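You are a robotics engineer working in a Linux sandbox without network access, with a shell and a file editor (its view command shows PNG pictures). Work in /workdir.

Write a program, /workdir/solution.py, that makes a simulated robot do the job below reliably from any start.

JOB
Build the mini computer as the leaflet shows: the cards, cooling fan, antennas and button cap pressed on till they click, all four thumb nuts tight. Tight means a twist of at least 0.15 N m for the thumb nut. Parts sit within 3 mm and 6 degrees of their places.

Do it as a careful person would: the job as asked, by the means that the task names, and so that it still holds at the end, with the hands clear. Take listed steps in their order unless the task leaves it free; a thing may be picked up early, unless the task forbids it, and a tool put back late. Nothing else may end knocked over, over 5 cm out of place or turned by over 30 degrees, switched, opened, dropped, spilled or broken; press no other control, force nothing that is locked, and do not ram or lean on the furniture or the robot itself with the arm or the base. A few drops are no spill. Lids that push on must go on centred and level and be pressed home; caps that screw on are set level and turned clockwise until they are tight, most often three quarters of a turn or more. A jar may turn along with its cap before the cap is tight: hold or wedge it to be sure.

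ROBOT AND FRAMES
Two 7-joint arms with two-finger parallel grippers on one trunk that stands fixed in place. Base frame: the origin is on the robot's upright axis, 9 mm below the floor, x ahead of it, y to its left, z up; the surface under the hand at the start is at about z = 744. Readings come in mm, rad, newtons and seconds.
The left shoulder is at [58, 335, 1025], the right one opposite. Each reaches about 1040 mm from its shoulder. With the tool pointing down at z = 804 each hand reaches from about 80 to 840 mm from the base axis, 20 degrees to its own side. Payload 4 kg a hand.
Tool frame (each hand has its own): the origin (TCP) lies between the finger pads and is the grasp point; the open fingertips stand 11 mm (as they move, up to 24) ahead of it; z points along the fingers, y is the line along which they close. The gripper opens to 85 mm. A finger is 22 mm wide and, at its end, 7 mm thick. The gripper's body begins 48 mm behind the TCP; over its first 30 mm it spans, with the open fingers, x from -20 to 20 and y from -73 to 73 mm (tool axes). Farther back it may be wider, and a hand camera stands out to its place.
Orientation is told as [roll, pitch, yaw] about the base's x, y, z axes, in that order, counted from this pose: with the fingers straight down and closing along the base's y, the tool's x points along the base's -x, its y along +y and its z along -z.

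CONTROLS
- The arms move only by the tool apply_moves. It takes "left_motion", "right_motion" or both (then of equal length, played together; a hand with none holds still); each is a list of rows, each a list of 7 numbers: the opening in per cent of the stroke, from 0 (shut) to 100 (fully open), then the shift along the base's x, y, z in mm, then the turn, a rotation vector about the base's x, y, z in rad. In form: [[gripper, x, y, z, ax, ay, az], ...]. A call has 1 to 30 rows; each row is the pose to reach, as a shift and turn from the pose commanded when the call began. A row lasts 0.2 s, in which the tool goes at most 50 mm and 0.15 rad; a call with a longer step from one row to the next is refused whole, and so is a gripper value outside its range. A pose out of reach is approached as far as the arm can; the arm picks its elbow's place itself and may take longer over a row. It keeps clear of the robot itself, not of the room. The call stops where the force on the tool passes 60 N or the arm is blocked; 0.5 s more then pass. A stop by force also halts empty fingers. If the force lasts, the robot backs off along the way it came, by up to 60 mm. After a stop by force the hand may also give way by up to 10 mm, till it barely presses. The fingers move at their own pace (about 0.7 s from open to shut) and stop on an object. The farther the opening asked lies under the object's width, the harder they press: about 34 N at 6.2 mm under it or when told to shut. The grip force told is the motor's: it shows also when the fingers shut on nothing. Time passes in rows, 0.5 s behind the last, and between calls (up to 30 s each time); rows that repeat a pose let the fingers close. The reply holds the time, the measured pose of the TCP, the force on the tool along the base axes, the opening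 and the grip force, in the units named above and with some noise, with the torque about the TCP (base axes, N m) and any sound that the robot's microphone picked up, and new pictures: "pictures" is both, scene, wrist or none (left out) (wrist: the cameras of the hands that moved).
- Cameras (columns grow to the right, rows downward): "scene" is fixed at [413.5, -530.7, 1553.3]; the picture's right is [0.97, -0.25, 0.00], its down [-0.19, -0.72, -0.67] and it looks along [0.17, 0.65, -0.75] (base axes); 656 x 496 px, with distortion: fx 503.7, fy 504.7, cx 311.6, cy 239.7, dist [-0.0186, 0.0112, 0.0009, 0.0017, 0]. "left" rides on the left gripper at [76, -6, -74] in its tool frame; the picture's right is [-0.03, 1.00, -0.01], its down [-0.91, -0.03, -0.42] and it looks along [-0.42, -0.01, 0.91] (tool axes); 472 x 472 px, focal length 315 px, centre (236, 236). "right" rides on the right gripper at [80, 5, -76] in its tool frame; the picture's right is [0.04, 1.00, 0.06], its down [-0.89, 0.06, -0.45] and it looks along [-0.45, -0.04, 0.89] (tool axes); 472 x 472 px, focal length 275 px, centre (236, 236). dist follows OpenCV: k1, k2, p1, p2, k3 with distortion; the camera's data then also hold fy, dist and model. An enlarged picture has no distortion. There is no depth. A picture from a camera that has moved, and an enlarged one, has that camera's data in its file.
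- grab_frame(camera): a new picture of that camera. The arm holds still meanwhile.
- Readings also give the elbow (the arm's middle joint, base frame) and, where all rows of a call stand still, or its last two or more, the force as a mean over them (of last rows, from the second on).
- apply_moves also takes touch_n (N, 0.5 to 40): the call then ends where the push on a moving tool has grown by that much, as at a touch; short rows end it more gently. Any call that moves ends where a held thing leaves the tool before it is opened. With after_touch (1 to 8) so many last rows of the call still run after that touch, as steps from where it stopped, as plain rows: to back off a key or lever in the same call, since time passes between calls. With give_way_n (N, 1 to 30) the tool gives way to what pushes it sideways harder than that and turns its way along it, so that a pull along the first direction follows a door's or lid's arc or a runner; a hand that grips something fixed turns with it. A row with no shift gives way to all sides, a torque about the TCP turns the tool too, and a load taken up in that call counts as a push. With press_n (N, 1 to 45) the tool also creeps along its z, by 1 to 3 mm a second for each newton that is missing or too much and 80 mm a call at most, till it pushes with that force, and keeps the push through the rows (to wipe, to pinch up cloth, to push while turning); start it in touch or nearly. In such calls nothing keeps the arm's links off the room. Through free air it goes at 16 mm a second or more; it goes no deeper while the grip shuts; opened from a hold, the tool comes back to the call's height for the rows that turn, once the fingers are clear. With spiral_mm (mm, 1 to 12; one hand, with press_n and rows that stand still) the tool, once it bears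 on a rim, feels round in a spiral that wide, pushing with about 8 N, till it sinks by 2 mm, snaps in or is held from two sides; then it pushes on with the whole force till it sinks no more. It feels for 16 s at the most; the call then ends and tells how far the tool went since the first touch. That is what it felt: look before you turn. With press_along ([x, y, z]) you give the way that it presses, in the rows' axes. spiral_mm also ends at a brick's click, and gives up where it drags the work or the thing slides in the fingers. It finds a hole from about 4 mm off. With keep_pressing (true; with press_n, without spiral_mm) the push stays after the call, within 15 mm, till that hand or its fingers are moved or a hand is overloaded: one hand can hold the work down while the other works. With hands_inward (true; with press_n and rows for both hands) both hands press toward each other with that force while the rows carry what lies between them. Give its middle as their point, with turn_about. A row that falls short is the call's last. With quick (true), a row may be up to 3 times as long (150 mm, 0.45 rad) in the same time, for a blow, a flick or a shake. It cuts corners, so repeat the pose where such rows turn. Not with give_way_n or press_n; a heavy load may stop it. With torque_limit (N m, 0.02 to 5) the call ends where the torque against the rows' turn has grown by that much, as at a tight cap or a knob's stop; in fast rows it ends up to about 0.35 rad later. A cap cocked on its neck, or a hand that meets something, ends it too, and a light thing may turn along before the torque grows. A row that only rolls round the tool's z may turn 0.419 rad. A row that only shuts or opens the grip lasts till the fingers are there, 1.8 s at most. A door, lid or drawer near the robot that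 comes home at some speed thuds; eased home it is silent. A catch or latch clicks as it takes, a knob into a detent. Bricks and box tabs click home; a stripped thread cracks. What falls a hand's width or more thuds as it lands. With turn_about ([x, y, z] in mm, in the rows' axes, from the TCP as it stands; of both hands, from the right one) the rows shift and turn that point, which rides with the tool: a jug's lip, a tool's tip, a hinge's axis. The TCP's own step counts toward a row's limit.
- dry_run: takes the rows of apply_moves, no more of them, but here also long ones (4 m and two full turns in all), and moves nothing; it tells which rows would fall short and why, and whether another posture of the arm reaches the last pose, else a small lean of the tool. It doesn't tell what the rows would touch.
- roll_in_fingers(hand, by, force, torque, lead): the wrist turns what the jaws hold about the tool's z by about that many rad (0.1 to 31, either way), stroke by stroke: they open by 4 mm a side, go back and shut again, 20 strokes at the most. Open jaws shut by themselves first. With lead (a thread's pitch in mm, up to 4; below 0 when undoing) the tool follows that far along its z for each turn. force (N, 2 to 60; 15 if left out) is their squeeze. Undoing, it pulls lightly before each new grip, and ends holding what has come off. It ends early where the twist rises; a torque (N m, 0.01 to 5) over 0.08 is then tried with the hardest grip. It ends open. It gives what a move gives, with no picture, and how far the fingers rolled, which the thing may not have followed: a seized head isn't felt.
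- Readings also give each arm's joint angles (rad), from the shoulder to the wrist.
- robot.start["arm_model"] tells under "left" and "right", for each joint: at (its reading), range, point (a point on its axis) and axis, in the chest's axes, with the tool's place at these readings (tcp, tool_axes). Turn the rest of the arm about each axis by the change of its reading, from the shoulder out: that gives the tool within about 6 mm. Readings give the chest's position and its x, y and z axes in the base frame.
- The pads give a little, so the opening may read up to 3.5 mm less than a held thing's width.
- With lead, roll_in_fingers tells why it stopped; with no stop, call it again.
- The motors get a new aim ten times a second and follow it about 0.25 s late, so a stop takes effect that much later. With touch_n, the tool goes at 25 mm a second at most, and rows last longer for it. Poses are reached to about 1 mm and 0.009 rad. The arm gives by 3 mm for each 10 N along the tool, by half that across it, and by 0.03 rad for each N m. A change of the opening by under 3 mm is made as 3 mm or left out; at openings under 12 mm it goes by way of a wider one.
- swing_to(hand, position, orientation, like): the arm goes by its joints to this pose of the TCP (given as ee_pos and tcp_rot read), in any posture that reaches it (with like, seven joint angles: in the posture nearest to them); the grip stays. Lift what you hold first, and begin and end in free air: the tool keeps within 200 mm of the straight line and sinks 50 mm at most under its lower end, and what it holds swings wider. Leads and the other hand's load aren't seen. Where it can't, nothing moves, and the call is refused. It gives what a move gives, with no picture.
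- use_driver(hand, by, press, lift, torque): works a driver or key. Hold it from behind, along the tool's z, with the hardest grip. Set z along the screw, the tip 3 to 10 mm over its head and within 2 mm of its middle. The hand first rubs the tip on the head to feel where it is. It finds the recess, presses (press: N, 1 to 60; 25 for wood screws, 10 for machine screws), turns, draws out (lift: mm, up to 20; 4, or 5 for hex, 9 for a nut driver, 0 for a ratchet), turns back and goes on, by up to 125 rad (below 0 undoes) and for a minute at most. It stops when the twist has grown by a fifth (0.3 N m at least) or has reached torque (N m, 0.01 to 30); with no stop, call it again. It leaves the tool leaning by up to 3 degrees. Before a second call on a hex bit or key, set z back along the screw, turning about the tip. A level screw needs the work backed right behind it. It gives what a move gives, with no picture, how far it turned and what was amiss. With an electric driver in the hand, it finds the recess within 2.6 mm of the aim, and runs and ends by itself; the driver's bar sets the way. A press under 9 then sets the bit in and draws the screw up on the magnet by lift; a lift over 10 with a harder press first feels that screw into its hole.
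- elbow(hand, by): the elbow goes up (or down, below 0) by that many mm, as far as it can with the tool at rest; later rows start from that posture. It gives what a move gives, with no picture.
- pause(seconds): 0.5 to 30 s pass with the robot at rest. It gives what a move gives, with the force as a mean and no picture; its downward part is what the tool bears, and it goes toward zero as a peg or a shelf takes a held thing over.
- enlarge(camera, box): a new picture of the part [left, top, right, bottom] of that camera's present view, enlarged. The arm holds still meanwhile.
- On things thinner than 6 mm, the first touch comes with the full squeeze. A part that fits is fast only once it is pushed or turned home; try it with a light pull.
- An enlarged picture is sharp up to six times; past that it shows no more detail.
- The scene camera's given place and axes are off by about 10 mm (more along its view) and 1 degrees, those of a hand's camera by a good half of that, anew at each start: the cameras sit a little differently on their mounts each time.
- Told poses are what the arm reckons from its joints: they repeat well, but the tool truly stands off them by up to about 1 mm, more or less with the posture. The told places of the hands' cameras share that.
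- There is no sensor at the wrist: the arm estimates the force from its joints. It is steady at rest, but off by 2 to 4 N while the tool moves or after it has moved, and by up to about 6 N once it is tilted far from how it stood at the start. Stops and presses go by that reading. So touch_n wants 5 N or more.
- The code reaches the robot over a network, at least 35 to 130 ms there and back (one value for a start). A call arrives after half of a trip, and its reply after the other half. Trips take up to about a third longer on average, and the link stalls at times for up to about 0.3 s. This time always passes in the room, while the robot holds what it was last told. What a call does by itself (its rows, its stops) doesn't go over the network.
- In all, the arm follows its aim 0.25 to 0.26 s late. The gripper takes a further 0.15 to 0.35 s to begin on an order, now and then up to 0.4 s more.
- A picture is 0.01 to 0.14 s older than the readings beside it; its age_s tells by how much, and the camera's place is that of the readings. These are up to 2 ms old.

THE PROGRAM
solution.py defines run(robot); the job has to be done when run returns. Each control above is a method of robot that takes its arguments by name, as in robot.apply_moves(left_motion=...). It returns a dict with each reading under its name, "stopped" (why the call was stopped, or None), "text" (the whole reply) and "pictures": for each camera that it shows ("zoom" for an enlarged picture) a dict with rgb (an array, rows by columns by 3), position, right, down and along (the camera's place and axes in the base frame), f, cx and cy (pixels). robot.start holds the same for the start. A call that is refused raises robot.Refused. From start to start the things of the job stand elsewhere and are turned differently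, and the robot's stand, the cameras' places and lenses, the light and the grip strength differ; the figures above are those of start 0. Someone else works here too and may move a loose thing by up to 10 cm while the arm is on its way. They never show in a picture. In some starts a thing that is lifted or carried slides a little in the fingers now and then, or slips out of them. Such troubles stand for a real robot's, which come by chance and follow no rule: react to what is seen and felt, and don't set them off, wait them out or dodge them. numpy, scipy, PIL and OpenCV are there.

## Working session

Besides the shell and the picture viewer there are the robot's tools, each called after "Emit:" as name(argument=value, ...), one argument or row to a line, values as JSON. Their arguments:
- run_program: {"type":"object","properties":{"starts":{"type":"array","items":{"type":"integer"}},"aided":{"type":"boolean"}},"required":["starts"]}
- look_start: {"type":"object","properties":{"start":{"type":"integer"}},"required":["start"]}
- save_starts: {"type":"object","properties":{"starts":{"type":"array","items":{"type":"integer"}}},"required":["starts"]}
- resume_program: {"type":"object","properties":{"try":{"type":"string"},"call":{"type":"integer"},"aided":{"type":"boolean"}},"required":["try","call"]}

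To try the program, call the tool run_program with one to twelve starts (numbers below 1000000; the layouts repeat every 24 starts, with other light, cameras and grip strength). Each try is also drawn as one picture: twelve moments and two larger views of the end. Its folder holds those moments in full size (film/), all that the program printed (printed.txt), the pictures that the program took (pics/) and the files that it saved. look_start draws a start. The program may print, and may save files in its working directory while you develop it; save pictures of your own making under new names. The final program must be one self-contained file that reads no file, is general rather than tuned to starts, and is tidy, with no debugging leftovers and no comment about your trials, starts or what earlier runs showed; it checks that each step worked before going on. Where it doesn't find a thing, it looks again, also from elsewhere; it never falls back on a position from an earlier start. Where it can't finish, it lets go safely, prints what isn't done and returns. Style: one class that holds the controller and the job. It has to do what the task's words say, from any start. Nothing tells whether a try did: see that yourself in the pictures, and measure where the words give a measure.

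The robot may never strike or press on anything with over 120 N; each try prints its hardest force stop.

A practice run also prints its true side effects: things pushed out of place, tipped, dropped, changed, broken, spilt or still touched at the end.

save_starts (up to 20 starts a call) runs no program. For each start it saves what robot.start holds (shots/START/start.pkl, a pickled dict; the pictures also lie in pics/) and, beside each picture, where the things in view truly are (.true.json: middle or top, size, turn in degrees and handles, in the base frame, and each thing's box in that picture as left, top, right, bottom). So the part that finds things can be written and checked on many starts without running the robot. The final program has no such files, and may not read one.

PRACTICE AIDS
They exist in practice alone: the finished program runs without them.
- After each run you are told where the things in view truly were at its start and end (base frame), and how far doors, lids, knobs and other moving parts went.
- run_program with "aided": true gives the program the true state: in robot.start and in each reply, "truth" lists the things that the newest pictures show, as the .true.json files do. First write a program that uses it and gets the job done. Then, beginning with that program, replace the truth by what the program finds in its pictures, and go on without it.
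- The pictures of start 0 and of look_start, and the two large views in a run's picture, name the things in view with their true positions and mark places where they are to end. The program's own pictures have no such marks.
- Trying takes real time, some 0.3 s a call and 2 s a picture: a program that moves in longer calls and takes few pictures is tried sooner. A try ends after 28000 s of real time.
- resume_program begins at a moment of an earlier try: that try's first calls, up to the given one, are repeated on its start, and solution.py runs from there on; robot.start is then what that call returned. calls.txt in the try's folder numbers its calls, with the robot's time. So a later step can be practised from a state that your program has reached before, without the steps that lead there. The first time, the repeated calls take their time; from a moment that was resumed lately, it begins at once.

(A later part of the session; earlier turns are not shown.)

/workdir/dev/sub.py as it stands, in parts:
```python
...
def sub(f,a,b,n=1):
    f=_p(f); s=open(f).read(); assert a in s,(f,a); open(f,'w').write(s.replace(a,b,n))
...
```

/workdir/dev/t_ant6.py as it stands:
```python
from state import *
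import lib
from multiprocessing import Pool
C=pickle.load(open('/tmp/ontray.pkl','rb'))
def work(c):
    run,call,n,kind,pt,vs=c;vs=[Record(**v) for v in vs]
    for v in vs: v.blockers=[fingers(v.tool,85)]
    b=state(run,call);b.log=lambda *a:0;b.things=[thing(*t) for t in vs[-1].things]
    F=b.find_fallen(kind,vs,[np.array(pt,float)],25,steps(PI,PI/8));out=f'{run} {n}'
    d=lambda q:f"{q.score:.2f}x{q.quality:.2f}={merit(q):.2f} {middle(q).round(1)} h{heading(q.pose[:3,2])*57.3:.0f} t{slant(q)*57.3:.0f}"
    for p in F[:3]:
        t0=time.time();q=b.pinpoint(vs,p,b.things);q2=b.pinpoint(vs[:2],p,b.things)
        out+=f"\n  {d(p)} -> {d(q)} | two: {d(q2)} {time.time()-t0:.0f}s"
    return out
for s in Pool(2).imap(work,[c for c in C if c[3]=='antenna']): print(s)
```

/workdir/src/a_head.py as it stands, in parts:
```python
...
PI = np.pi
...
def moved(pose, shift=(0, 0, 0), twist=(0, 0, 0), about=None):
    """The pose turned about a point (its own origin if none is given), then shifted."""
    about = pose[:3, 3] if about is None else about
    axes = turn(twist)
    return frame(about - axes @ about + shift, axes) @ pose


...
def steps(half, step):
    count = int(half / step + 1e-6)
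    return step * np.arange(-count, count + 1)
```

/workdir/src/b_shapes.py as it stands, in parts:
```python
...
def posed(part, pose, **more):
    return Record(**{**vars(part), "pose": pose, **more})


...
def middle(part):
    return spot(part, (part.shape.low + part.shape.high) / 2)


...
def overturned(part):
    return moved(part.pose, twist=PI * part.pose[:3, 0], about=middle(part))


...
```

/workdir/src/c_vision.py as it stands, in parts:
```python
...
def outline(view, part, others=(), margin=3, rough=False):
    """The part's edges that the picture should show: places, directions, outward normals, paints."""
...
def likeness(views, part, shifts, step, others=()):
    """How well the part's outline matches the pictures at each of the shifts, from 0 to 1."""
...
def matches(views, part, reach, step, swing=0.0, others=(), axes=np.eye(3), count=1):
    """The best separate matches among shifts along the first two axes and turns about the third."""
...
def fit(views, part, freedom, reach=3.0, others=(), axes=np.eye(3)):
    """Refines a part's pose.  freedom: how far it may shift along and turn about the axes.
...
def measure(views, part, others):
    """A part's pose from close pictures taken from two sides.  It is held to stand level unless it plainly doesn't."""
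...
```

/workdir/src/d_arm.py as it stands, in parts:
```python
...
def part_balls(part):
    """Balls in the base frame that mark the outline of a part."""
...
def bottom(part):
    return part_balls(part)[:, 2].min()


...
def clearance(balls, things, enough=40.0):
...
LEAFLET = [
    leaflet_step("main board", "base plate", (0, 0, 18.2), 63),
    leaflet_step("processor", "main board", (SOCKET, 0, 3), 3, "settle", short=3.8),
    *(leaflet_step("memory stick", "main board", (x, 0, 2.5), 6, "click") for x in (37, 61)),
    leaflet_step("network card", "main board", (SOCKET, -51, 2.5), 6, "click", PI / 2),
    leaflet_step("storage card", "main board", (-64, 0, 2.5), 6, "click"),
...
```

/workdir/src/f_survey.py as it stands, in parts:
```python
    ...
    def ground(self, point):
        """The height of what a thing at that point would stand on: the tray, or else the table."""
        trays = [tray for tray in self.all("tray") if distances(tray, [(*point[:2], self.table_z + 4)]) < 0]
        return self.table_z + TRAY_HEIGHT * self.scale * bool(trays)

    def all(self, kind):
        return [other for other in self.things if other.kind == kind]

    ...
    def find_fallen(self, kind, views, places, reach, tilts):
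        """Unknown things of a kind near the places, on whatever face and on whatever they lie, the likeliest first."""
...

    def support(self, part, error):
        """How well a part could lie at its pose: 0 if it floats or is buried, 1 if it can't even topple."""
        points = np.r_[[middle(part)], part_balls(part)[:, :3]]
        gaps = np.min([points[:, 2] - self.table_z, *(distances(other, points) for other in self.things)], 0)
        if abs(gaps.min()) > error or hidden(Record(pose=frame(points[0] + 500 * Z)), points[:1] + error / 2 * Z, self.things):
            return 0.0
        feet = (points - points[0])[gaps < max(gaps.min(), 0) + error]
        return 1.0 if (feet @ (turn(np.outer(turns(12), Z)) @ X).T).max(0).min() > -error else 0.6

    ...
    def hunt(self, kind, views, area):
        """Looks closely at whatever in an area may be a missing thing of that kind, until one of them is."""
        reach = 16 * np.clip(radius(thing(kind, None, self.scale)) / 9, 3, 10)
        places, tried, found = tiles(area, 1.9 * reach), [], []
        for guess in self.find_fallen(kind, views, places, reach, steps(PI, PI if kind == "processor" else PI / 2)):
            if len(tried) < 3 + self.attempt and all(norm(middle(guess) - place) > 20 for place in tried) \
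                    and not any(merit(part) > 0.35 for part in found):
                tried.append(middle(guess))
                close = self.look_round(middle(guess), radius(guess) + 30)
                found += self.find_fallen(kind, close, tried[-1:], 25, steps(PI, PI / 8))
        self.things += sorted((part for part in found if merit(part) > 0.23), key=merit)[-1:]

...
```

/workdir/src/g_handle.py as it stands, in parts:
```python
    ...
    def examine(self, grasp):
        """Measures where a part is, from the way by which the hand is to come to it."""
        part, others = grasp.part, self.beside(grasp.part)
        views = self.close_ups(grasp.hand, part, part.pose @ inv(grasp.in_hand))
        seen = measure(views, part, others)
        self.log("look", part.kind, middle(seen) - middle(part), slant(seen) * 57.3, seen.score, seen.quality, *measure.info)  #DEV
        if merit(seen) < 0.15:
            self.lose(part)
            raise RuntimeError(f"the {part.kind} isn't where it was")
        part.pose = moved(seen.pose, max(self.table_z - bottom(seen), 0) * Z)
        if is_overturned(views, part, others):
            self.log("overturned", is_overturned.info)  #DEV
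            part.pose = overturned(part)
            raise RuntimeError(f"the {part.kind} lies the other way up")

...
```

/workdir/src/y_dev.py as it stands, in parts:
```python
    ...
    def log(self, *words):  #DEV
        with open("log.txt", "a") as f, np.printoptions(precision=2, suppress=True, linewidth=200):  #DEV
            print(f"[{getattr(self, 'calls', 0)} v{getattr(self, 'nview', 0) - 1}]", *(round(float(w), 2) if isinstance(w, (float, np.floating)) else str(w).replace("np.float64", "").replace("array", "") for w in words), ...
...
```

```bash
cd /workdir/dev; cp ../src_034/*.py ../src/; cat > e.py <<'E'
from sub import *
f='f_survey.py'
sub(f,'''    def support(self, part, error):''','''    def is_faint(self, part):
        """Whether it is an antenna lying on the tray, dark on dark, so that its shadow shows more than its outline."""
        return part.kind == "antenna" and abs(part.pose[2, 2]) < 0.3 and self.ground(middle(part)) > self.table_z

    def pinpoint(self, views, part, others):
        """A faint part's pose, from the sharp edges in close pictures."""
        starts = [part]
        for pose, tilt in product((part.pose, overturned(part)), steps(0.2, 0.04)):
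            guess = posed(part, moved(pose, twist=tilt * np.cross(Z, pose[:3, 2]), about=middle(part)))
            guess.pose = moved(guess.pose, max(self.ground(middle(part)) - bottom(guess), 0) * Z)
            starts += matches(views, guess, 8, 0.4, 0.14, others)
        found = [fit(views, start, (2, 2, 2, .04, .04, .03), 1.2, others) for start in starts]
        for seen in found:
            seen.score = likeness(views, seen, np.zeros((1, 3)), 0.4, others)[0] * (clearance(part_balls(seen), others) > -2)
        return max(found, key=merit)

    def support(self, part, error):''')
sub(f,'''                found += self.find_fallen(kind, close, tried[-1:], 25, steps(PI, PI / 8))
''','''                found += [self.pinpoint(close, part, self.things) if self.is_faint(part) else part
                          for part in self.find_fallen(kind, close, tried[-1:], 25, steps(PI, PI / 8))[:4]]
''')
sub('g_handle.py','''        seen = measure(views, part, others)
        self.log("look"''','''        seen = (self.pinpoint if self.is_faint(part) else measure)(views, part, others)
        self.log("look"''')
E
python3 e.py; sed -i 's/q=b.pinpoint(vs,p,b.things);q2=b.pinpoint(vs\[:2\],p,b.things)/q=q2=b.pinpoint(vs,p,b.things) if b.is_faint(p) else p/; s/F\[:3\]/F[:4]/; s/ | two: {d(q2)}//; s/if c\[3\]==.antenna./if c[0][-3:]=="271"/' t_ant6.py; timeout 500 python3 -u t_ant6.py | head -50; cat resume.sh m_resume.py; ls ../runs/033_start271/state_* | tr '\n' ' ' | sed 's/..\/runs\/033_start271\///g'
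```

```text
033_start271 232
  0.36x0.51=0.19 [ 717.1 -132.7  757.7] h-148 t85 -> 0.35x0.76=0.27 [ 715.3 -129.7  761.5] h27 t85 10s
  0.35x0.48=0.17 [ 718.5 -134.1  759.6] h31 t95 -> 0.35x0.77=0.27 [ 715.4 -129.7  761.5] h27 t85 10s
  0.19x0.56=0.11 [ 739.2 -118.2  749.8] h-156 t91 -> 0.21x0.53=0.11 [ 730.8 -125.   758.5] h22 t93 10s
  0.25x0.39=0.09 [ 734.4 -115.1  757.6] h17 t103 -> 0.22x0.35=0.08 [ 738.1 -111.2  766.1] h-163 t78 10s
033_start271 243
  0.33x0.47=0.15 [709.7 -43.3 758.6] h-173 t93 -> 0.17x0.30=0.05 [703.6 -35.2 762.2] h-171 t84 9s
  0.13x0.29=0.04 [711.3 -44.1 772.6] h16 t123 -> 0.13x0.29=0.04 [711.3 -44.1 772.6] h16 t123 0s
  0.14x0.26=0.04 [703.7 -45.  774.2] h6 t45 -> 0.14x0.26=0.04 [703.7 -45.  774.2] h6 t45 0s
  0.12x0.27=0.03 [689.7 -66.  773.8] h-124 t140 -> 0.12x0.27=0.03 [689.7 -66.  773.8] h-124 t140 0s
033_start271 246
  0.37x0.71=0.27 [ 719.  -118.9  757.2] h-148 t92 -> 0.25x0.57=0.14 [ 725.5 -111.1  763.3] h-141 t104 10s
  0.37x0.61=0.22 [ 702.2 -128.9  756.2] h-146 t90 -> 0.26x0.66=0.17 [ 694.2 -130.5  761.4] h31 t85 10s
  0.37x0.60=0.22 [ 721.2 -116.3  751. ] h-154 t92 -> 0.31x0.52=0.16 [ 728.8 -110.2  756.8] h16 t94 10s
  0.37x0.57=0.21 [ 718.2 -116.   753.8] h30 t82 -> 0.27x0.54=0.14 [ 725.1 -118.9  767.4] h-153 t109 10s
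033_start271 249
  0.31x0.38=0.12 [ 686.5 -128.6  760.8] h37 t72 -> 0.31x0.38=0.12 [ 686.5 -128.6  760.8] h37 t72 0s
  0.20x0.42=0.08 [ 689.  -126.3  761.3] h-147 t86 -> 0.35x0.74=0.26 [ 691.3 -132.3  761.1] h31 t85 11s
  0.14x0.37=0.05 [ 693.7 -142.6  773. ] h19 t58 -> 0.14x0.37=0.05 [ 693.7 -142.6  773. ] h19 t58 0s
  0.11x0.27=0.03 [ 670.3 -152.3  761.1] h-147 t70 -> 0.11x0.27=0.03 [ 670.3 -152.3  761.1] h-147 t70 0s
033_start271 252
  0.23x0.54=0.12 [ 688.8 -140.   761.7] h34 t99 -> 0.29x0.61=0.18 [ 679.9 -145.9  762.5] h31 t90 10s
  0.28x0.42=0.12 [ 718.8 -120.3  758.8] h22 t73 -> 0.18x0.40=0.07 [ 711.2 -125.8  762.5] h22 t81 10s
  0.23x0.49=0.11 [ 693.9 -137.3  762.3] h35 t100 -> 0.27x0.58=0.16 [ 686.1 -142.3  762.5] h31 t90 9s
#!/bin/bash
# resume.sh RUN CALL main.py
cd /workdir
python3 - $1 $2 > /tmp/state.py <<'P'
import sys,base64,zlib
print("\nSTATE=%r"%base64.b64encode(zlib.compress(open(f'runs/{sys.argv[1]}/state_{int(sys.argv[2]):04d}.pkl','rb').read())).decode())
P
cat /tmp/state.py ${3:-dev/m_resume.py} > /tmp/main.py; dev/build.sh /tmp/main.py
def run(robot):
    b=ComputerBuilder.__new__(ComputerBuilder); b.robot=robot; b.reading=robot.start; b.restore(STATE); b.resumed=1
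    for t in b.things+[g.part for g in b.held.values() if g]+b.lost:
        t.shape=SHAPES[t.kind]
        if hasattr(t.seat,'kind'): t.seat=next(s for s in LEAFLET if s.kind==t.seat.kind and norm((s.place-t.seat.place)[:2])<1)
    b.build()
state_0050.pkl state_0099.pkl state_0136.pkl state_0150.pkl state_0185.pkl state_0200.pkl state_0240.pkl state_0291.pkl state_0313.pkl state_0335.pkl state_0361.pkl state_0373.pkl state_0379.pkl state_0407.pkl state_0445.pkl state_0470.pkl state_0496.pkl state_0524.pkl state_0568.pkl state_0594.pkl state_0615.pkl state_0635.pkl state_0655.pkl state_0674.pkl state_0696.pkl state_0715.pkl state_0737.pkl state_0756.pkl state_0779.pkl state_0793.pkl state_0830.pkl state_0838.pkl state_0919.pkl state_0978.pkl state_1027.pkl state_1083.pkl state_1145.pkl state_1202.pkl state_1257.pkl state_1325.pkl state_1388.pkl state_1437.pkl 
```

```bash
cd /workdir/dev; cat slips.sh; cat m_slip*.py | cut -c1-260; cat build.sh; ls ../shots | tr '\n' ' '
```

```text
#!/bin/bash
# slips.sh "{start:'early,mid,late[,full]'}" [seed]
cd /workdir; python3 - "$1" ${2:-0} > /tmp/modes.py <<'P'
import sys,pickle
K=dict(B='base plate',m='memory stick',s='storage card',n='network card',p='processor',h='heat sink',f='cooling fan',r='spacer',u='thumb nut',a='antenna',c='button cap',b='main board',t='top plate')
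def mode(v):
    v=(v.split(',')+['']*4)[:4];return [[K[c] for c in w] for w in v[:3]]+[v[3]]
print('\nSEED=',sys.argv[2],'\nMODES=',[(list(map(float,pickle.load(open(f'shots/{s}/start.pkl','rb'))['left_ee_pos'])),mode(v)) for s,v in eval(sys.argv[1]).items()])
P
cat /tmp/modes.py dev/m_dev.py dev/m_slips.py > /tmp/main.py; dev/build.sh /tmp/main.py
def run(robot):
    b=ComputerBuilder(robot);devmode(b,robot.start['left_ee_pos']);b.build()
#!/bin/bash
# build.sh main.py [final]
cd /workdir
if [ "$2" = final ]; then cat src/[a-x]_*.py $1 | grep -v '#DEV' > solution.py; else cat src/[a-y]_*.py $1 > solution.py; fi
python3 -c "import ast;ast.parse(open('/workdir/solution.py').read())"; wc -l solution.py
0 1 10 1000 1001 11 12 13 14 15 16 17 18 19 2 20 21 22 23 24 240 242 244 246 248 25 250 253 255 257 259 261 263 265 267 269 271 273 275 276 278 280 282 284 286 3 4 48 49 5 6 7 8 9 
```

```bash
cd /workdir/dev; cat m_dev.py | cut -c1-260
```

```text
def devmode(b,pos):
    C=ComputerBuilder;mode=[m for p,m in MODES if norm(np.array(pos)-p)<2 or len(MODES)==1]
    if not mode: return
    early,mid,late,flags=mode[0];rng=np.random.default_rng(int(pos[0]*10)+SEED);count={};skip=[]
    ch,mv,ca,ti,ls,ins,td=C.check_hold,C.move,C.call,C.tighten,C.look_at_seat,C.insist,C.to_do
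    def drop(hand,todo):
        g=b.held[hand];todo.remove(g.part.kind);count['last']=b.done;b.log('DROP',g.part.kind,b.tool(hand)[:3,3])
        b.opening[hand]=g.width+14;t=b.tool(hand);d=rng.normal(0,1,3)*(1,1,0)
        b.follow(hand,[pulled_in(b.shoulder[hand],moved(t,i*(3*unit(d)+2*Z))) for i in range(1,9)]);b.grip(hand,0)
    def due(hand,todo):
        g=b.held[hand];return g and g.tries and g.part.kind in todo and count.get('last')!=getattr(b,'done',None)
    def check(self,hand):
        g=b.held[hand];g.checks=getattr(g,'checks',0)+1;todo=early if g.checks==1 else late
        if due(hand,todo): drop(hand,todo)
        ch(b,hand)
    def move(self,hand,*goals,pace=45.):
        if due(hand,mid) and getattr(b.held[hand],'checks',0)==1:
            w=b.way(hand,goals,pace);b.follow(hand,w[:int(rng.integers(4,13))]);drop(hand,mid);raise RuntimeError('dropped')
        mv(b,hand,*goals,pace=pace)
    def call(self,control,**a):
        if control=='roll_in_fingers': return {**ca(b,control,**{**a,'by':1.0}),'stopped':'torque asked'}
        return ca(b,control,**a)
    def look(self,part):
        if part.kind=='thumb nut': part.pose=moved(part.pose,6.6*Z)
        return ls(b,part)
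    def insist(self,action,*a):
        try: return ins(b,action,*a)
        except RuntimeError:
            if not a or a[0].kind in (*PLATES,'heat sink'): raise
            b.log('GIVE UP',a[0].kind);print('GIVE UP',a[0].kind);skip.append(a[0]);b.recover()
            if b.holder(): b.put_aside(b.holder())
    C.check_hold,C.move,C.insist=check,move,insist
    C.to_do=lambda self:[s for s in td(b) if not any(s is k for k in skip)]
    if 'full' not in flags: C.call,C.look_at_seat=call,look
```

```bash
cd /workdir/dev; python3 - <<'E'
s=open('m_dev.py').read()
s=s.replace("count.get('last')!=getattr(b,'done',None)","('top' in flags or count.get('last')!=getattr(b,'done',None))")
s+='''    if 'top' in flags:
        skip+=LEAFLET[:-3]
        def pb(self):
            for t in b.all('top plate'): t.seat,t.fixed=[s for s in LEAFLET if s.kind=='top plate'][0],True
        C.place_base=pb
'''
open('m_dev.py','w').write(s)
E
./slips.sh "{265:',cca,,top',267:'c,ca,,top',269:',cca,,top',271:'aa,ca,,top',273:',cca,,top',275:'a,cc,,top',276:'a,cc,,top',278:'a,cc,,top',280:'a,cc,,top',282:'a,cc,,top',284:'a,cc,,top',286:'a,cc,,top'}" 5
```

```text
2088 solution.py
```

Emit:
run_program(
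  starts=[265,267,269,271,273,275,276,278,280,282,284,286],
  aided=true,
)

```text
start 265: the program ran to its end; ended at 2848 s after 1004 calls; force stops 0; side effects: none; picture: runs/034_start265/film.png
truly, at the start (base frame, mm): base plate middle [578.0, -164.0, 768.0], turned 83.0 degrees; main board middle [521.0, 57.0, 739.0], turned -117.0 degrees; processor middle [634.0, -494.0, 747.0], turned 75.0 degrees; heat sink middle [1015.0, 65.0, 742.0], turned 107.0 degrees; top plate middle [746.0, 50.0, 738.0], turned -71.0 degrees; spacer middle [492.0, -542.0, 751.0], turned 97.0 degrees; spacer middle [567.0, -538.0, 751.0], turned 152.0 degrees; spacer middle [494.0, -353.0, 751.0], turned -178.0 degrees; spacer middle [744.0, -252.0, 751.0], turned 138.0 degrees; memory stick middle [702.0, -332.0, 752.0], turned -87.0 degrees; memory stick middle [704.0, -367.0, 752.0], turned -87.0 degrees; storage card middle [705.0, -402.0, 752.0], turned -87.0 degrees; network card middle [631.0, -370.0, 752.0], turned -87.0 degrees; cooling fan middle [788.0, 248.0, 735.0], turned -102.0 degrees; thumb nut middle [705.0, -238.0, 735.0], turned -4.0 degrees; thumb nut middle [794.0, -593.0, 735.0], turned 11.0 degrees
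truly, at the end (base frame, mm): base plate middle [578.0, -164.0, 768.0], turned 83.0 degrees; main board middle [521.0, 57.0, 739.0], turned -117.0 degrees; processor middle [634.0, -494.0, 747.0], turned 75.0 degrees; heat sink middle [1015.0, 65.0, 742.0], turned 107.0 degrees; top plate middle [746.0, 50.0, 738.0], turned -72.0 degrees; spacer middle [492.0, -542.0, 751.0], turned 97.0 degrees; spacer middle [567.0, -538.0, 751.0], turned 152.0 degrees; spacer middle [494.0, -353.0, 751.0], turned -178.0 degrees; spacer middle [744.0, -252.0, 751.0], turned 138.0 degrees; memory stick middle [702.0, -332.0, 752.0], turned -87.0 degrees; memory stick middle [704.0, -367.0, 752.0], turned -87.0 degrees; storage card middle [705.0, -402.0, 752.0], turned -87.0 degrees; network card middle [631.0, -370.0, 752.0], turned -87.0 degrees; thumb nut middle [705.0, -238.0, 735.0], turned -4.0 degrees; thumb nut middle [794.0, -593.0, 735.0], turned 11.0 degrees; thumb nut middle [654.0, -600.0, 735.0], turned 130.0 degrees
Setback: dropped.
Setback: dropped.
Setback: dropped.
Setback: the antenna can't be found.
Setback: the antenna can't be found.
Setback: the antenna can't be found.
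Setback: the antenna can't be found.
Setback: the antenna can't be found.
Setback: the antenna can't be found.
Setback: the antenna can't be found.
Setback: the antenna can't be found.
Setback: the antenna can't be found.
Setback: the antenna can't be found.
Setback: the antenna can't be found.
Setback: the antenna can't be found.
GIVE UP antenna
The computer is built.

start 267: the program ran to its end; ended at 698 s after 293 calls; force stops 0; side effects: none; picture: runs/034_start267/film.png
truly, at the start (base frame, mm): base plate middle [686.0, 83.0, 766.0], turned 86.0 degrees; main board middle [483.0, 261.0, 738.0], turned -149.0 degrees; processor middle [680.0, -303.0, 746.0], turned 108.0 degrees; heat sink middle [780.0, 484.0, 741.0], turned 53.0 degrees; top plate middle [850.0, 297.0, 737.0], turned 2.0 degrees; spacer middle [676.0, -207.0, 757.0], turned -66.0 degrees; spacer middle [872.0, -258.0, 750.0], turned 121.0 degrees; spacer middle [546.0, -65.0, 750.0], turned -107.0 degrees; spacer middle [410.0, -138.0, 750.0], turned 100.0 degrees; memory stick middle [709.0, -129.0, 750.0], turned -76.0 degrees; memory stick middle [717.0, -163.0, 750.0], turned -76.0 degrees; storage card middle [725.0, -196.0, 750.0], turned -76.0 degrees; network card middle [647.0, -180.0, 750.0], turned -76.0 degrees; cooling fan middle [558.0, -383.0, 734.0], turned 156.0 degrees; thumb nut middle [436.0, -207.0, 734.0], turned 52.0 degrees; thumb nut middle [670.0, 322.0, 734.0], turned -127.0 degrees
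truly, at the end (base frame, mm): base plate middle [686.0, 83.0, 766.0], turned 86.0 degrees; main board middle [483.0, 261.0, 738.0], turned -149.0 degrees; processor middle [680.0, -303.0, 746.0], turned 108.0 degrees; heat sink middle [780.0, 484.0, 741.0], turned 53.0 degrees; top plate middle [892.0, 297.0, 737.0], turned 3.0 degrees; spacer middle [676.0, -207.0, 757.0], turned -66.0 degrees; spacer middle [872.0, -258.0, 750.0], turned 121.0 degrees; spacer middle [546.0, -65.0, 750.0], turned -107.0 degrees; memory stick middle [709.0, -129.0, 750.0], turned -76.0 degrees; memory stick middle [717.0, -163.0, 750.0], turned -76.0 degrees; storage card middle [725.0, -196.0, 750.0], turned -76.0 degrees; network card middle [647.0, -180.0, 750.0], turned -76.0 degrees; cooling fan middle [558.0, -383.0, 734.0], turned 156.0 degrees; thumb nut middle [670.0, 322.0, 734.0], turned -127.0 degrees; thumb nut middle [809.0, 79.0, 734.0], turned -111.0 degrees; antenna middle [856.0, 347.0, 769.0], turned -65.0 degrees
Setback: the button cap has slipped out.
Setback: dropped.
Setback: dropped.
Setback: the antenna doesn't go into its seat.
Setback: the computer isn't where it was.
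The computer is built.

start 269: the program ran to its end; ended at 545 s after 250 calls; force stops 0; side effects: none; picture: runs/034_start269/film.png
truly, at the start (base frame, mm): base plate middle [634.0, -45.0, 769.0], turned -85.0 degrees; main board middle [809.0, 206.0, 740.0], turned -1.0 degrees; processor middle [660.0, -405.0, 748.0], turned 82.0 degrees; heat sink middle [714.0, 394.0, 743.0], turned 143.0 degrees; top plate middle [609.0, 158.0, 739.0], turned 43.0 degrees; spacer middle [329.0, -270.0, 752.0], turned -65.0 degrees; spacer middle [480.0, -365.0, 752.0], turned -131.0 degrees; spacer middle [762.0, -143.0, 752.0], turned -95.0 degrees; spacer middle [365.0, -379.0, 752.0], turned -100.0 degrees; memory stick middle [754.0, -253.0, 753.0], turned -99.0 degrees; memory stick middle [748.0, -288.0, 753.0], turned -99.0 degrees; storage card middle [743.0, -323.0, 753.0], turned -99.0 degrees; network card middle [675.0, -276.0, 753.0], turned -99.0 degrees; cooling fan middle [655.0, 303.0, 736.0], turned 27.0 degrees; thumb nut middle [526.0, -145.0, 736.0], turned -129.0 degrees; thumb nut middle [605.0, -381.0, 736.0], turned -106.0 degrees
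truly, at the end (base frame, mm): base plate middle [634.0, -45.0, 769.0], turned -85.0 degrees; main board middle [809.0, 206.0, 740.0], turned -1.0 degrees; processor middle [660.0, -405.0, 748.0], turned 82.0 degrees; heat sink middle [714.0, 394.0, 743.0], turned 143.0 degrees; top plate middle [609.0, 159.0, 739.0], turned 44.0 degrees; spacer middle [329.0, -270.0, 752.0], turned -65.0 degrees; spacer middle [480.0, -365.0, 752.0], turned -131.0 degrees; spacer middle [762.0, -143.0, 752.0], turned -95.0 degrees; spacer middle [365.0, -379.0, 752.0], turned -100.0 degrees; memory stick middle [754.0, -253.0, 753.0], turned -99.0 degrees; memory stick middle [748.0, -288.0, 753.0], turned -99.0 degrees; storage card middle [743.0, -323.0, 753.0], turned -99.0 degrees; network card middle [675.0, -276.0, 753.0], turned -99.0 degrees; cooling fan middle [655.0, 303.0, 736.0], turned 27.0 degrees; thumb nut middle [526.0, -145.0, 736.0], turned -129.0 degrees; thumb nut middle [605.0, -381.0, 736.0], turned -106.0 degrees
Setback: dropped.
Setback: dropped.
Setback: dropped.
The computer is built.

start 271: the program ran to its end; ended at 1105 s after 437 calls; force stops 0; side effects: none; picture: runs/034_start271/film.png
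truly, at the start (base frame, mm): base plate middle [470.0, 228.0, 783.0], turned -55.0 degrees; main board middle [907.0, 324.0, 754.0], turned 155.0 degrees; processor middle [679.0, -203.0, 762.0], turned -105.0 degrees; heat sink middle [650.0, 594.0, 757.0], turned -93.0 degrees; top plate middle [708.0, 284.0, 753.0], turned -100.0 degrees; spacer middle [557.0, -50.0, 766.0], turned 167.0 degrees; spacer middle [769.0, -311.0, 766.0], turned 32.0 degrees; spacer middle [512.0, -52.0, 766.0], turned -74.0 degrees; spacer middle [552.0, -140.0, 766.0], turned 90.0 degrees; memory stick middle [737.0, -39.0, 767.0], turned 95.0 degrees; memory stick middle [740.0, -75.0, 767.0], turned -85.0 degrees; storage card middle [743.0, -111.0, 767.0], turned -85.0 degrees; network card middle [658.0, -93.0, 767.0], turned 82.0 degrees; cooling fan middle [692.0, -332.0, 750.0], turned -151.0 degrees; thumb nut middle [610.0, 11.0, 750.0], turned 82.0 degrees; thumb nut middle [421.0, 376.0, 750.0], turned -1.0 degrees
truly, at the end (base frame, mm): base plate middle [470.0, 228.0, 783.0], turned -55.0 degrees; main board middle [907.0, 324.0, 754.0], turned 155.0 degrees; processor middle [679.0, -203.0, 762.0], turned -105.0 degrees; heat sink middle [650.0, 594.0, 757.0], turned -93.0 degrees; top plate middle [700.0, 285.0, 753.0], turned -99.0 degrees; spacer middle [557.0, -50.0, 766.0], turned 167.0 degrees; spacer middle [769.0, -311.0, 766.0], turned 33.0 degrees; spacer middle [512.0, -52.0, 766.0], turned -74.0 degrees; spacer middle [579.0, -106.0, 750.0], turned 8.0 degrees; memory stick middle [737.0, -39.0, 767.0], turned 95.0 degrees; memory stick middle [740.0, -75.0, 767.0], turned -85.0 degrees; storage card middle [743.0, -111.0, 767.0], turned -85.0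 degrees; network card middle [658.0, -93.0, 767.0], turned 82.0 degrees; cooling fan middle [692.0, -332.0, 750.0], turned -151.0 degrees; thumb nut middle [610.0, 11.0, 750.0], turned 82.0 degrees; thumb nut middle [421.0, 376.0, 750.0], turned -1.0 degrees
Setback: dropped.
Setback: the antenna has slipped out.
Setback: the antenna has slipped out.
Setback: dropped.
Setback: the arm falls short.
Setback: the fingers missed the antenna.
Setback: the antenna isn't where it was.
The computer is built.

start 273: the program ran to its end; ended at 771 s after 333 calls; force stops 0; side effects: none; picture: runs/034_start273/film.png
truly, at the start (base frame, mm): base plate middle [605.0, -54.0, 778.0], turned -73.0 degrees; main board middle [369.0, 98.0, 749.0], turned -4.0 degrees; processor middle [688.0, -327.0, 757.0], turned -82.0 degrees; heat sink middle [636.0, 225.0, 751.0], turned 134.0 degrees; top plate middle [865.0, 216.0, 748.0], turned -175.0 degrees; spacer middle [751.0, -78.0, 761.0], turned -27.0 degrees; spacer middle [507.0, -320.0, 761.0], turned 135.0 degrees; spacer middle [829.0, -75.0, 761.0], turned -127.0 degrees; spacer middle [547.0, -304.0, 761.0], turned 116.0 degrees; memory stick middle [727.0, -151.0, 762.0], turned -78.0 degrees; memory stick middle [735.0, -186.0, 762.0], turned -78.0 degrees; storage card middle [742.0, -220.0, 762.0], turned -78.0 degrees; network card middle [663.0, -201.0, 762.0], turned -78.0 degrees; cooling fan middle [452.0, -76.0, 745.0], turned 173.0 degrees; thumb nut middle [481.0, 33.0, 745.0], turned -174.0 degrees; thumb nut middle [544.0, -210.0, 745.0], turned 106.0 degrees
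truly, at the end (base frame, mm): base plate middle [605.0, -54.0, 778.0], turned -73.0 degrees; main board middle [369.0, 98.0, 749.0], turned -4.0 degrees; processor middle [688.0, -327.0, 757.0], turned -82.0 degrees; heat sink middle [636.0, 225.0, 751.0], turned 134.0 degrees; top plate middle [885.0, 209.0, 748.0], turned -176.0 degrees; spacer middle [829.0, -75.0, 761.0], turned -127.0 degrees; cooling fan middle [452.0, -76.0, 745.0], turned 173.0 degrees; thumb nut middle [481.0, 33.0, 745.0], turned -174.0 degrees; thumb nut middle [675.0, 347.0, 745.0], turned 57.0 degrees; thumb nut middle [411.0, -394.0, 745.0], turned -91.0 degrees; antenna middle [922.0, 158.0, 780.0], turned 76.0 degrees; antenna middle [855.0, 153.0, 780.0], turned -17.0 degrees; button cap middle [845.0, 235.0, 748.0], turned 180.0 degrees
Setback: dropped.
Setback: dropped.
Setback: dropped.
Setback: the antenna doesn't go into its seat.
Setback: stopped in row 10 (left hand): the held thing left the tool; the commanded pose is now the measured one.
The computer is built.

start 275: the program ran to its end; ended at 574 s after 260 calls; force stops 0; side effects: none; picture: runs/034_start275/film.png
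truly, at the start (base frame, mm): base plate middle [442.0, 0.0, 778.0], turned 98.0 degrees; main board middle [758.0, 267.0, 747.0], turned -167.0 degrees; processor middle [625.0, -240.0, 755.0], turned -111.0 degrees; heat sink middle [567.0, 487.0, 750.0], turned 35.0 degrees; top plate middle [544.0, 234.0, 746.0], turned -83.0 degrees; spacer middle [865.0, -361.0, 760.0], turned -118.0 degrees; spacer middle [549.0, -155.0, 760.0], turned -38.0 degrees; spacer middle [600.0, -307.0, 768.0], turned -65.0 degrees; spacer middle [554.0, -430.0, 760.0], turned -115.0 degrees; memory stick middle [701.0, -72.0, 760.0], turned -89.0 degrees; memory stick middle [702.0, -110.0, 760.0], turned -89.0 degrees; storage card middle [702.0, -147.0, 760.0], turned -89.0 degrees; network card middle [623.0, -111.0, 760.0], turned -89.0 degrees; cooling fan middle [795.0, 430.0, 743.0], turned 15.0 degrees; thumb nut middle [610.0, -4.0, 743.0], turned 49.0 degrees; thumb nut middle [732.0, -428.0, 743.0], turned -97.0 degrees
truly, at the end (base frame, mm): base plate middle [442.0, 0.0, 778.0], turned 98.0 degrees; main board middle [758.0, 267.0, 747.0], turned -167.0 degrees; processor middle [625.0, -240.0, 755.0], turned -111.0 degrees; heat sink middle [567.0, 487.0, 750.0], turned 35.0 degrees; top plate middle [537.0, 236.0, 746.0], turned -84.0 degrees; spacer middle [865.0, -361.0, 760.0], turned -118.0 degrees; spacer middle [549.0, -155.0, 760.0], turned -38.0 degrees; spacer middle [600.0, -307.0, 768.0], turned -65.0 degrees; spacer middle [554.0, -430.0, 760.0], turned -115.0 degrees; memory stick middle [701.0, -72.0, 760.0], turned -89.0 degrees; memory stick middle [702.0, -110.0, 760.0], turned -89.0 degrees; storage card middle [702.0, -147.0, 760.0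], turned -89.0 degrees; network card middle [623.0, -111.0, 760.0], turned -89.0 degrees; cooling fan middle [795.0, 430.0, 743.0], turned 15.0 degrees; thumb nut middle [610.0, -4.0, 743.0], turned 49.0 degrees; thumb nut middle [732.0, -428.0, 743.0], turned -97.0 degrees
Setback: dropped.
Setback: dropped.
Setback: the antenna has slipped out.
Setback: the antenna doesn't go into its seat.
The computer is built.

start 276: the program ran to its end; ended at 690 s after 307 calls; force stops 0; side effects: none; picture: runs/034_start276/film.png
truly, at the start (base frame, mm): base plate middle [644.0, -13.0, 782.0], turned -166.0 degrees; main board middle [462.0, 260.0, 752.0], turned 23.0 degrees; processor middle [626.0, -302.0, 760.0], turned 52.0 degrees; heat sink middle [429.0, 34.0, 755.0], turned -91.0 degrees; top plate middle [745.0, 178.0, 751.0], turned -97.0 degrees; spacer middle [806.0, 58.0, 765.0], turned -114.0 degrees; spacer middle [488.0, -449.0, 765.0], turned -36.0 degrees; spacer middle [710.0, -314.0, 773.0], turned -177.0 degrees; spacer middle [584.0, -170.0, 765.0], turned -169.0 degrees; memory stick middle [723.0, -154.0, 765.0], turned -100.0 degrees; memory stick middle [717.0, -190.0, 765.0], turned -100.0 degrees; storage card middle [710.0, -225.0, 765.0], turned -100.0 degrees; network card middle [642.0, -176.0, 765.0], turned -100.0 degrees; cooling fan middle [819.0, 381.0, 748.0], turned 158.0 degrees; thumb nut middle [582.0, 162.0, 748.0], turned 29.0 degrees; thumb nut middle [813.0, -378.0, 748.0], turned -148.0 degrees
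truly, at the end (base frame, mm): base plate middle [640.0, -17.0, 782.0], turned -165.0 degrees; main board middle [462.0, 260.0, 752.0], turned 23.0 degrees; processor middle [626.0, -302.0, 760.0], turned 52.0 degrees; heat sink middle [429.0, 34.0, 755.0], turned -91.0 degrees; top plate middle [778.0, 153.0, 751.0], turned -119.0 degrees; spacer middle [803.0, 22.0, 749.0], turned 138.0 degrees; spacer middle [488.0, -449.0, 765.0], turned -36.0 degrees; spacer middle [710.0, -314.0, 773.0], turned -177.0 degrees; spacer middle [584.0, -170.0, 765.0], turned -169.0 degrees; memory stick middle [723.0, -154.0, 765.0], turned -100.0 degrees; memory stick middle [717.0, -190.0, 765.0], turned -100.0 degrees; storage card middle [710.0, -225.0, 765.0], turned -100.0 degrees; network card middle [642.0, -176.0, 765.0], turned -100.0 degrees; cooling fan middle [819.0, 381.0, 748.0], turned 158.0 degrees; thumb nut middle [813.0, -378.0, 748.0], turned -148.0 degrees; thumb nut middle [440.0, -165.0, 748.0], turned -152.0 degrees
Setback: dropped.
Setback: dropped.
Setback: the antenna doesn't go into its seat.
Setback: the computer isn't where it was.
Setback: the antenna doesn't go into its seat.
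Setback: the antenna isn't where it was.
Setback: the antenna lies badly in the fingers.
The computer is built.

start 278: the program ran to its end; ended at 709 s after 313 calls; force stops 0; side effects: none; picture: runs/034_start278/film.png
truly, at the start (base frame, mm): base plate middle [632.0, 125.0, 768.0], turned 32.0 degrees; main board middle [365.0, 200.0, 738.0], turned -177.0 degrees; processor middle [655.0, -289.0, 747.0], turned -115.0 degrees; heat sink middle [567.0, 563.0, 741.0], turned -90.0 degrees; top plate middle [744.0, 332.0, 738.0], turned -76.0 degrees; spacer middle [514.0, -111.0, 751.0], turned -125.0 degrees; spacer middle [675.0, -207.0, 759.0], turned 67.0 degrees; spacer middle [530.0, -166.0, 751.0], turned -7.0 degrees; spacer middle [666.0, -345.0, 759.0], turned -153.0 degrees; memory stick middle [705.0, -116.0, 751.0], turned -81.0 degrees; memory stick middle [711.0, -152.0, 751.0], turned -81.0 degrees; storage card middle [716.0, -187.0, 751.0], turned -81.0 degrees; network card middle [637.0, -163.0, 751.0], turned -81.0 degrees; cooling fan middle [601.0, 315.0, 734.0], turned -136.0 degrees; thumb nut middle [493.0, -163.0, 734.0], turned -19.0 degrees; thumb nut middle [800.0, 51.0, 734.0], turned -131.0 degrees
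truly, at the end (base frame, mm): base plate middle [632.0, 125.0, 768.0], turned 32.0 degrees; main board middle [365.0, 200.0, 738.0], turned -177.0 degrees; processor middle [655.0, -289.0, 747.0], turned -115.0 degrees; heat sink middle [567.0, 563.0, 741.0], turned -90.0 degrees; top plate middle [735.0, 333.0, 738.0], turned -76.0 degrees; spacer middle [514.0, -111.0, 751.0], turned -125.0 degrees; spacer middle [675.0, -207.0, 759.0], turned 67.0 degrees; spacer middle [530.0, -166.0, 751.0], turned -7.0 degrees; spacer middle [666.0, -345.0, 759.0], turned -153.0 degrees; memory stick middle [705.0, -116.0, 751.0], turned -81.0 degrees; memory stick middle [711.0, -152.0, 751.0], turned -81.0 degrees; storage card middle [716.0, -187.0, 751.0], turned -81.0 degrees; network card middle [637.0, -163.0, 751.0], turned -81.0 degrees; cooling fan middle [601.0, 315.0, 734.0], turned -136.0 degrees; thumb nut middle [493.0, -163.0, 734.0], turned -19.0 degrees; thumb nut middle [800.0, 51.0, 734.0], turned -131.0 degrees
Setback: the fingers missed the button cap.
Setback: the button cap isn't where it was.
Setback: dropped.
Setback: dropped.
Setback: the antenna has slipped out.
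The computer is built.

start 280: the program ran to its end; ended at 972 s after 392 calls; force stops 0; side effects: none; picture: runs/034_start280/film.png
truly, at the start (base frame, mm): base plate middle [464.0, 11.0, 778.0], turned -29.0 degrees; main board middle [612.0, 268.0, 746.0], turned -93.0 degrees; processor middle [629.0, -377.0, 755.0], turned 95.0 degrees; heat sink middle [732.0, 410.0, 749.0], turned -120.0 degrees; top plate middle [826.0, 224.0, 746.0], turned 5.0 degrees; spacer middle [785.0, 85.0, 760.0], turned -141.0 degrees; spacer middle [715.0, 6.0, 760.0], turned -2.0 degrees; spacer middle [542.0, -183.0, 760.0], turned -94.0 degrees; spacer middle [510.0, -387.0, 760.0], turned 147.0 degrees; memory stick middle [707.0, -199.0, 760.0], turned -89.0 degrees; memory stick middle [707.0, -237.0, 760.0], turned -89.0 degrees; storage card middle [708.0, -275.0, 760.0], turned -89.0 degrees; network card middle [627.0, -238.0, 760.0], turned -89.0 degrees; cooling fan middle [475.0, 223.0, 742.0], turned -134.0 degrees; thumb nut middle [666.0, -8.0, 742.0], turned 31.0 degrees; thumb nut middle [663.0, -63.0, 742.0], turned -29.0 degrees
truly, at the end (base frame, mm): base plate middle [464.0, 11.0, 778.0], turned -29.0 degrees; main board middle [612.0, 268.0, 746.0], turned -93.0 degrees; processor middle [629.0, -377.0, 755.0], turned 95.0 degrees; heat sink middle [732.0, 410.0, 749.0], turned -120.0 degrees; top plate middle [829.0, 221.0, 746.0], turned 6.0 degrees; spacer middle [785.0, 85.0, 760.0], turned -141.0 degrees; spacer middle [715.0, 6.0, 760.0], turned -2.0 degrees; spacer middle [542.0, -183.0, 760.0], turned -94.0 degrees; spacer middle [510.0, -387.0, 760.0], turned 147.0 degrees; memory stick middle [707.0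, -199.0, 760.0], turned -89.0 degrees; memory stick middle [707.0, -237.0, 760.0], turned -89.0 degrees; storage card middle [708.0, -275.0, 760.0], turned -89.0 degrees; network card middle [627.0, -238.0, 760.0], turned -89.0 degrees; cooling fan middle [475.0, 223.0, 742.0], turned -134.0 degrees; thumb nut middle [666.0, -8.0, 742.0], turned 31.0 degrees; thumb nut middle [663.0, -63.0, 742.0], turned -29.0 degrees
Setback: dropped.
Setback: dropped.
Setback: the button cap doesn't go into its seat.
Setback: the button cap doesn't go into its seat.
Setback: the antenna has slipped out.
Setback: the antenna doesn't go into its seat.
Setback: the antenna doesn't go into its seat.
Setback: the antenna doesn't go into its seat.
The computer is built.

start 282: the program ran to its end; ended at 714 s after 309 calls; force stops 0; side effects: none; picture: runs/034_start282/film.png
truly, at the start (base frame, mm): base plate middle [498.0, 68.0, 766.0], turned 164.0 degrees; main board middle [875.0, 337.0, 737.0], turned -17.0 degrees; processor middle [650.0, -285.0, 745.0], turned 72.0 degrees; heat sink middle [546.0, 476.0, 739.0], turned 142.0 degrees; top plate middle [663.0, 332.0, 736.0], turned -10.0 degrees; spacer middle [637.0, -370.0, 749.0], turned 23.0 degrees; spacer middle [898.0, -310.0, 749.0], turned 137.0 degrees; spacer middle [531.0, -89.0, 749.0], turned 177.0 degrees; spacer middle [715.0, -6.0, 749.0], turned 21.0 degrees; memory stick middle [753.0, -140.0, 749.0], turned -101.0 degrees; memory stick middle [746.0, -175.0, 749.0], turned -101.0 degrees; storage card middle [740.0, -209.0, 749.0], turned -101.0 degrees; network card middle [674.0, -160.0, 749.0], turned -101.0 degrees; cooling fan middle [593.0, -98.0, 733.0], turned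 -9.0 degrees; thumb nut middle [795.0, -33.0, 733.0], turned -58.0 degrees; thumb nut middle [650.0, 435.0, 733.0], turned -155.0 degrees
truly, at the end (base frame, mm): base plate middle [498.0, 68.0, 766.0], turned 164.0 degrees; main board middle [875.0, 337.0, 737.0], turned -17.0 degrees; processor middle [649.0, -285.0, 745.0], turned 77.0 degrees; heat sink middle [546.0, 476.0, 739.0], turned 142.0 degrees; top plate middle [659.0, 335.0, 736.0], turned -11.0 degrees; spacer middle [637.0, -370.0, 749.0], turned 23.0 degrees; spacer middle [898.0, -310.0, 749.0], turned 137.0 degrees; spacer middle [531.0, -89.0, 749.0], turned 177.0 degrees; spacer middle [715.0, -6.0, 749.0], turned 21.0 degrees; memory stick middle [753.0, -139.0, 749.0], turned -101.0 degrees; memory stick middle [746.0, -174.0, 749.0], turned -101.0 degrees; storage card middle [740.0, -209.0, 749.0], turned -101.0 degrees; network card middle [674.0, -160.0, 749.0], turned -101.0 degrees; cooling fan middle [593.0, -98.0, 733.0], turned -9.0 degrees; thumb nut middle [795.0, -33.0, 733.0], turned -58.0 degrees; thumb nut middle [650.0, 435.0, 733.0], turned -155.0 degrees
Setback: dropped.
Setback: dropped.
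Setback: stopped in row 5 (right hand): the held thing left the tool; the commanded pose is now the measured one.
The computer is built.

start 284: the program ran to its end; ended at 734 s after 316 calls; force stops 0; side effects: none; picture: runs/034_start284/film.png
truly, at the start (base frame, mm): base plate middle [544.0, 11.0, 764.0], turned -177.0 degrees; main board middle [504.0, 316.0, 735.0], turned -169.0 degrees; processor middle [716.0, -246.0, 743.0], turned 89.0 degrees; heat sink middle [676.0, 216.0, 738.0], turned -9.0 degrees; top plate middle [857.0, 400.0, 735.0], turned 97.0 degrees; spacer middle [714.0, -178.0, 755.0], turned -165.0 degrees; spacer middle [538.0, -99.0, 747.0], turned 147.0 degrees; spacer middle [500.0, -115.0, 747.0], turned -30.0 degrees; spacer middle [659.0, -263.0, 747.0], turned -130.0 degrees; memory stick middle [804.0, -102.0, 748.0], turned -97.0 degrees; memory stick middle [800.0, -136.0, 748.0], turned -97.0 degrees; storage card middle [795.0, -171.0, 748.0], turned -97.0 degrees; network card middle [728.0, -127.0, 748.0], turned -97.0 degrees; cooling fan middle [506.0, 497.0, 731.0], turned 0.0 degrees; thumb nut middle [559.0, 126.0, 731.0], turned -73.0 degrees; thumb nut middle [584.0, 560.0, 731.0], turned 132.0 degrees
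truly, at the end (base frame, mm): base plate middle [544.0, 11.0, 764.0], turned -177.0 degrees; main board middle [504.0, 316.0, 735.0], turned -169.0 degrees; processor middle [716.0, -246.0, 743.0], turned 89.0 degrees; heat sink middle [676.0, 216.0, 738.0], turned -9.0 degrees; top plate middle [856.0, 401.0, 735.0], turned 96.0 degrees; spacer middle [714.0, -178.0, 755.0], turned -165.0 degrees; spacer middle [538.0, -99.0, 747.0], turned 147.0 degrees; spacer middle [500.0, -115.0, 747.0], turned -30.0 degrees; spacer middle [659.0, -263.0, 747.0], turned -130.0 degrees; memory stick middle [804.0, -102.0, 748.0], turned -97.0 degrees; memory stick middle [800.0, -136.0, 748.0], turned -97.0 degrees; storage card middle [795.0, -171.0, 748.0], turned -97.0 degrees; network card middle [728.0, -127.0, 748.0], turned -97.0 degrees; cooling fan middle [506.0, 497.0, 731.0], turned 0.0 degrees; thumb nut middle [559.0, 126.0, 731.0], turned -73.0 degrees; thumb nut middle [584.0, 560.0, 731.0], turned 132.0 degrees
Setback: dropped.
Setback: dropped.
Setback: the antenna has slipped out.
Setback: stopped in row 19 (right hand): the held thing left the tool; the commanded pose is now the measured one.
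The computer is built.

start 286: the program ran to its end; ended at 812 s after 367 calls; force stops 0; side effects: none; picture: runs/034_start286/film.png
truly, at the start (base frame, mm): base plate middle [605.0, 17.0, 764.0], turned -99.0 degrees; main board middle [354.0, 173.0, 735.0], turned 21.0 degrees; processor middle [572.0, -366.0, 743.0], turned -76.0 degrees; heat sink middle [456.0, 17.0, 738.0], turned 89.0 degrees; top plate middle [844.0, 286.0, 735.0], turned 99.0 degrees; spacer middle [741.0, -204.0, 748.0], turned 25.0 degrees; spacer middle [427.0, -249.0, 748.0], turned 35.0 degrees; spacer middle [654.0, -154.0, 748.0], turned -1.0 degrees; spacer middle [616.0, -309.0, 755.0], turned -155.0 degrees; memory stick middle [645.0, -210.0, 748.0], turned -89.0 degrees; memory stick middle [646.0, -245.0, 748.0], turned -89.0 degrees; storage card middle [646.0, -279.0, 748.0], turned -89.0 degrees; network card middle [573.0, -245.0, 748.0], turned -89.0 degrees; cooling fan middle [657.0, 284.0, 732.0], turned 47.0 degrees; thumb nut middle [448.0, -140.0, 732.0], turned -170.0 degrees; thumb nut middle [447.0, -67.0, 732.0], turned -62.0 degrees
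truly, at the end (base frame, mm): base plate middle [605.0, 17.0, 764.0], turned -99.0 degrees; main board middle [354.0, 173.0, 735.0], turned 21.0 degrees; processor middle [572.0, -366.0, 743.0], turned -76.0 degrees; heat sink middle [456.0, 17.0, 738.0], turned 89.0 degrees; top plate middle [847.0, 287.0, 735.0], turned 97.0 degrees; spacer middle [427.0, -249.0, 748.0], turned 35.0 degrees; spacer middle [654.0, -154.0, 748.0], turned -1.0 degrees; cooling fan middle [657.0, 284.0, 732.0], turned 47.0 degrees; thumb nut middle [448.0, -140.0, 732.0], turned -170.0 degrees; thumb nut middle [447.0, -67.0, 732.0], turned -62.0 degrees; thumb nut middle [769.0, -19.0, 732.0], turned 136.0 degrees; thumb nut middle [406.0, -90.0, 732.0], turned 172.0 degrees; antenna middle [790.0, 313.0, 767.0], turned -170.0 degrees; antenna middle [799.0, 248.0, 767.0], turned 64.0 degrees; button cap middle [870.0, 328.0, 735.0], turned 14.0 degrees; purple patch lead middle [440.0, -727.0, 729.0]
Setback: the pictures of the plates don't agree.
Setback: dropped.
Setback: dropped.
Setback: the antenna has slipped out.
The computer is built.
```

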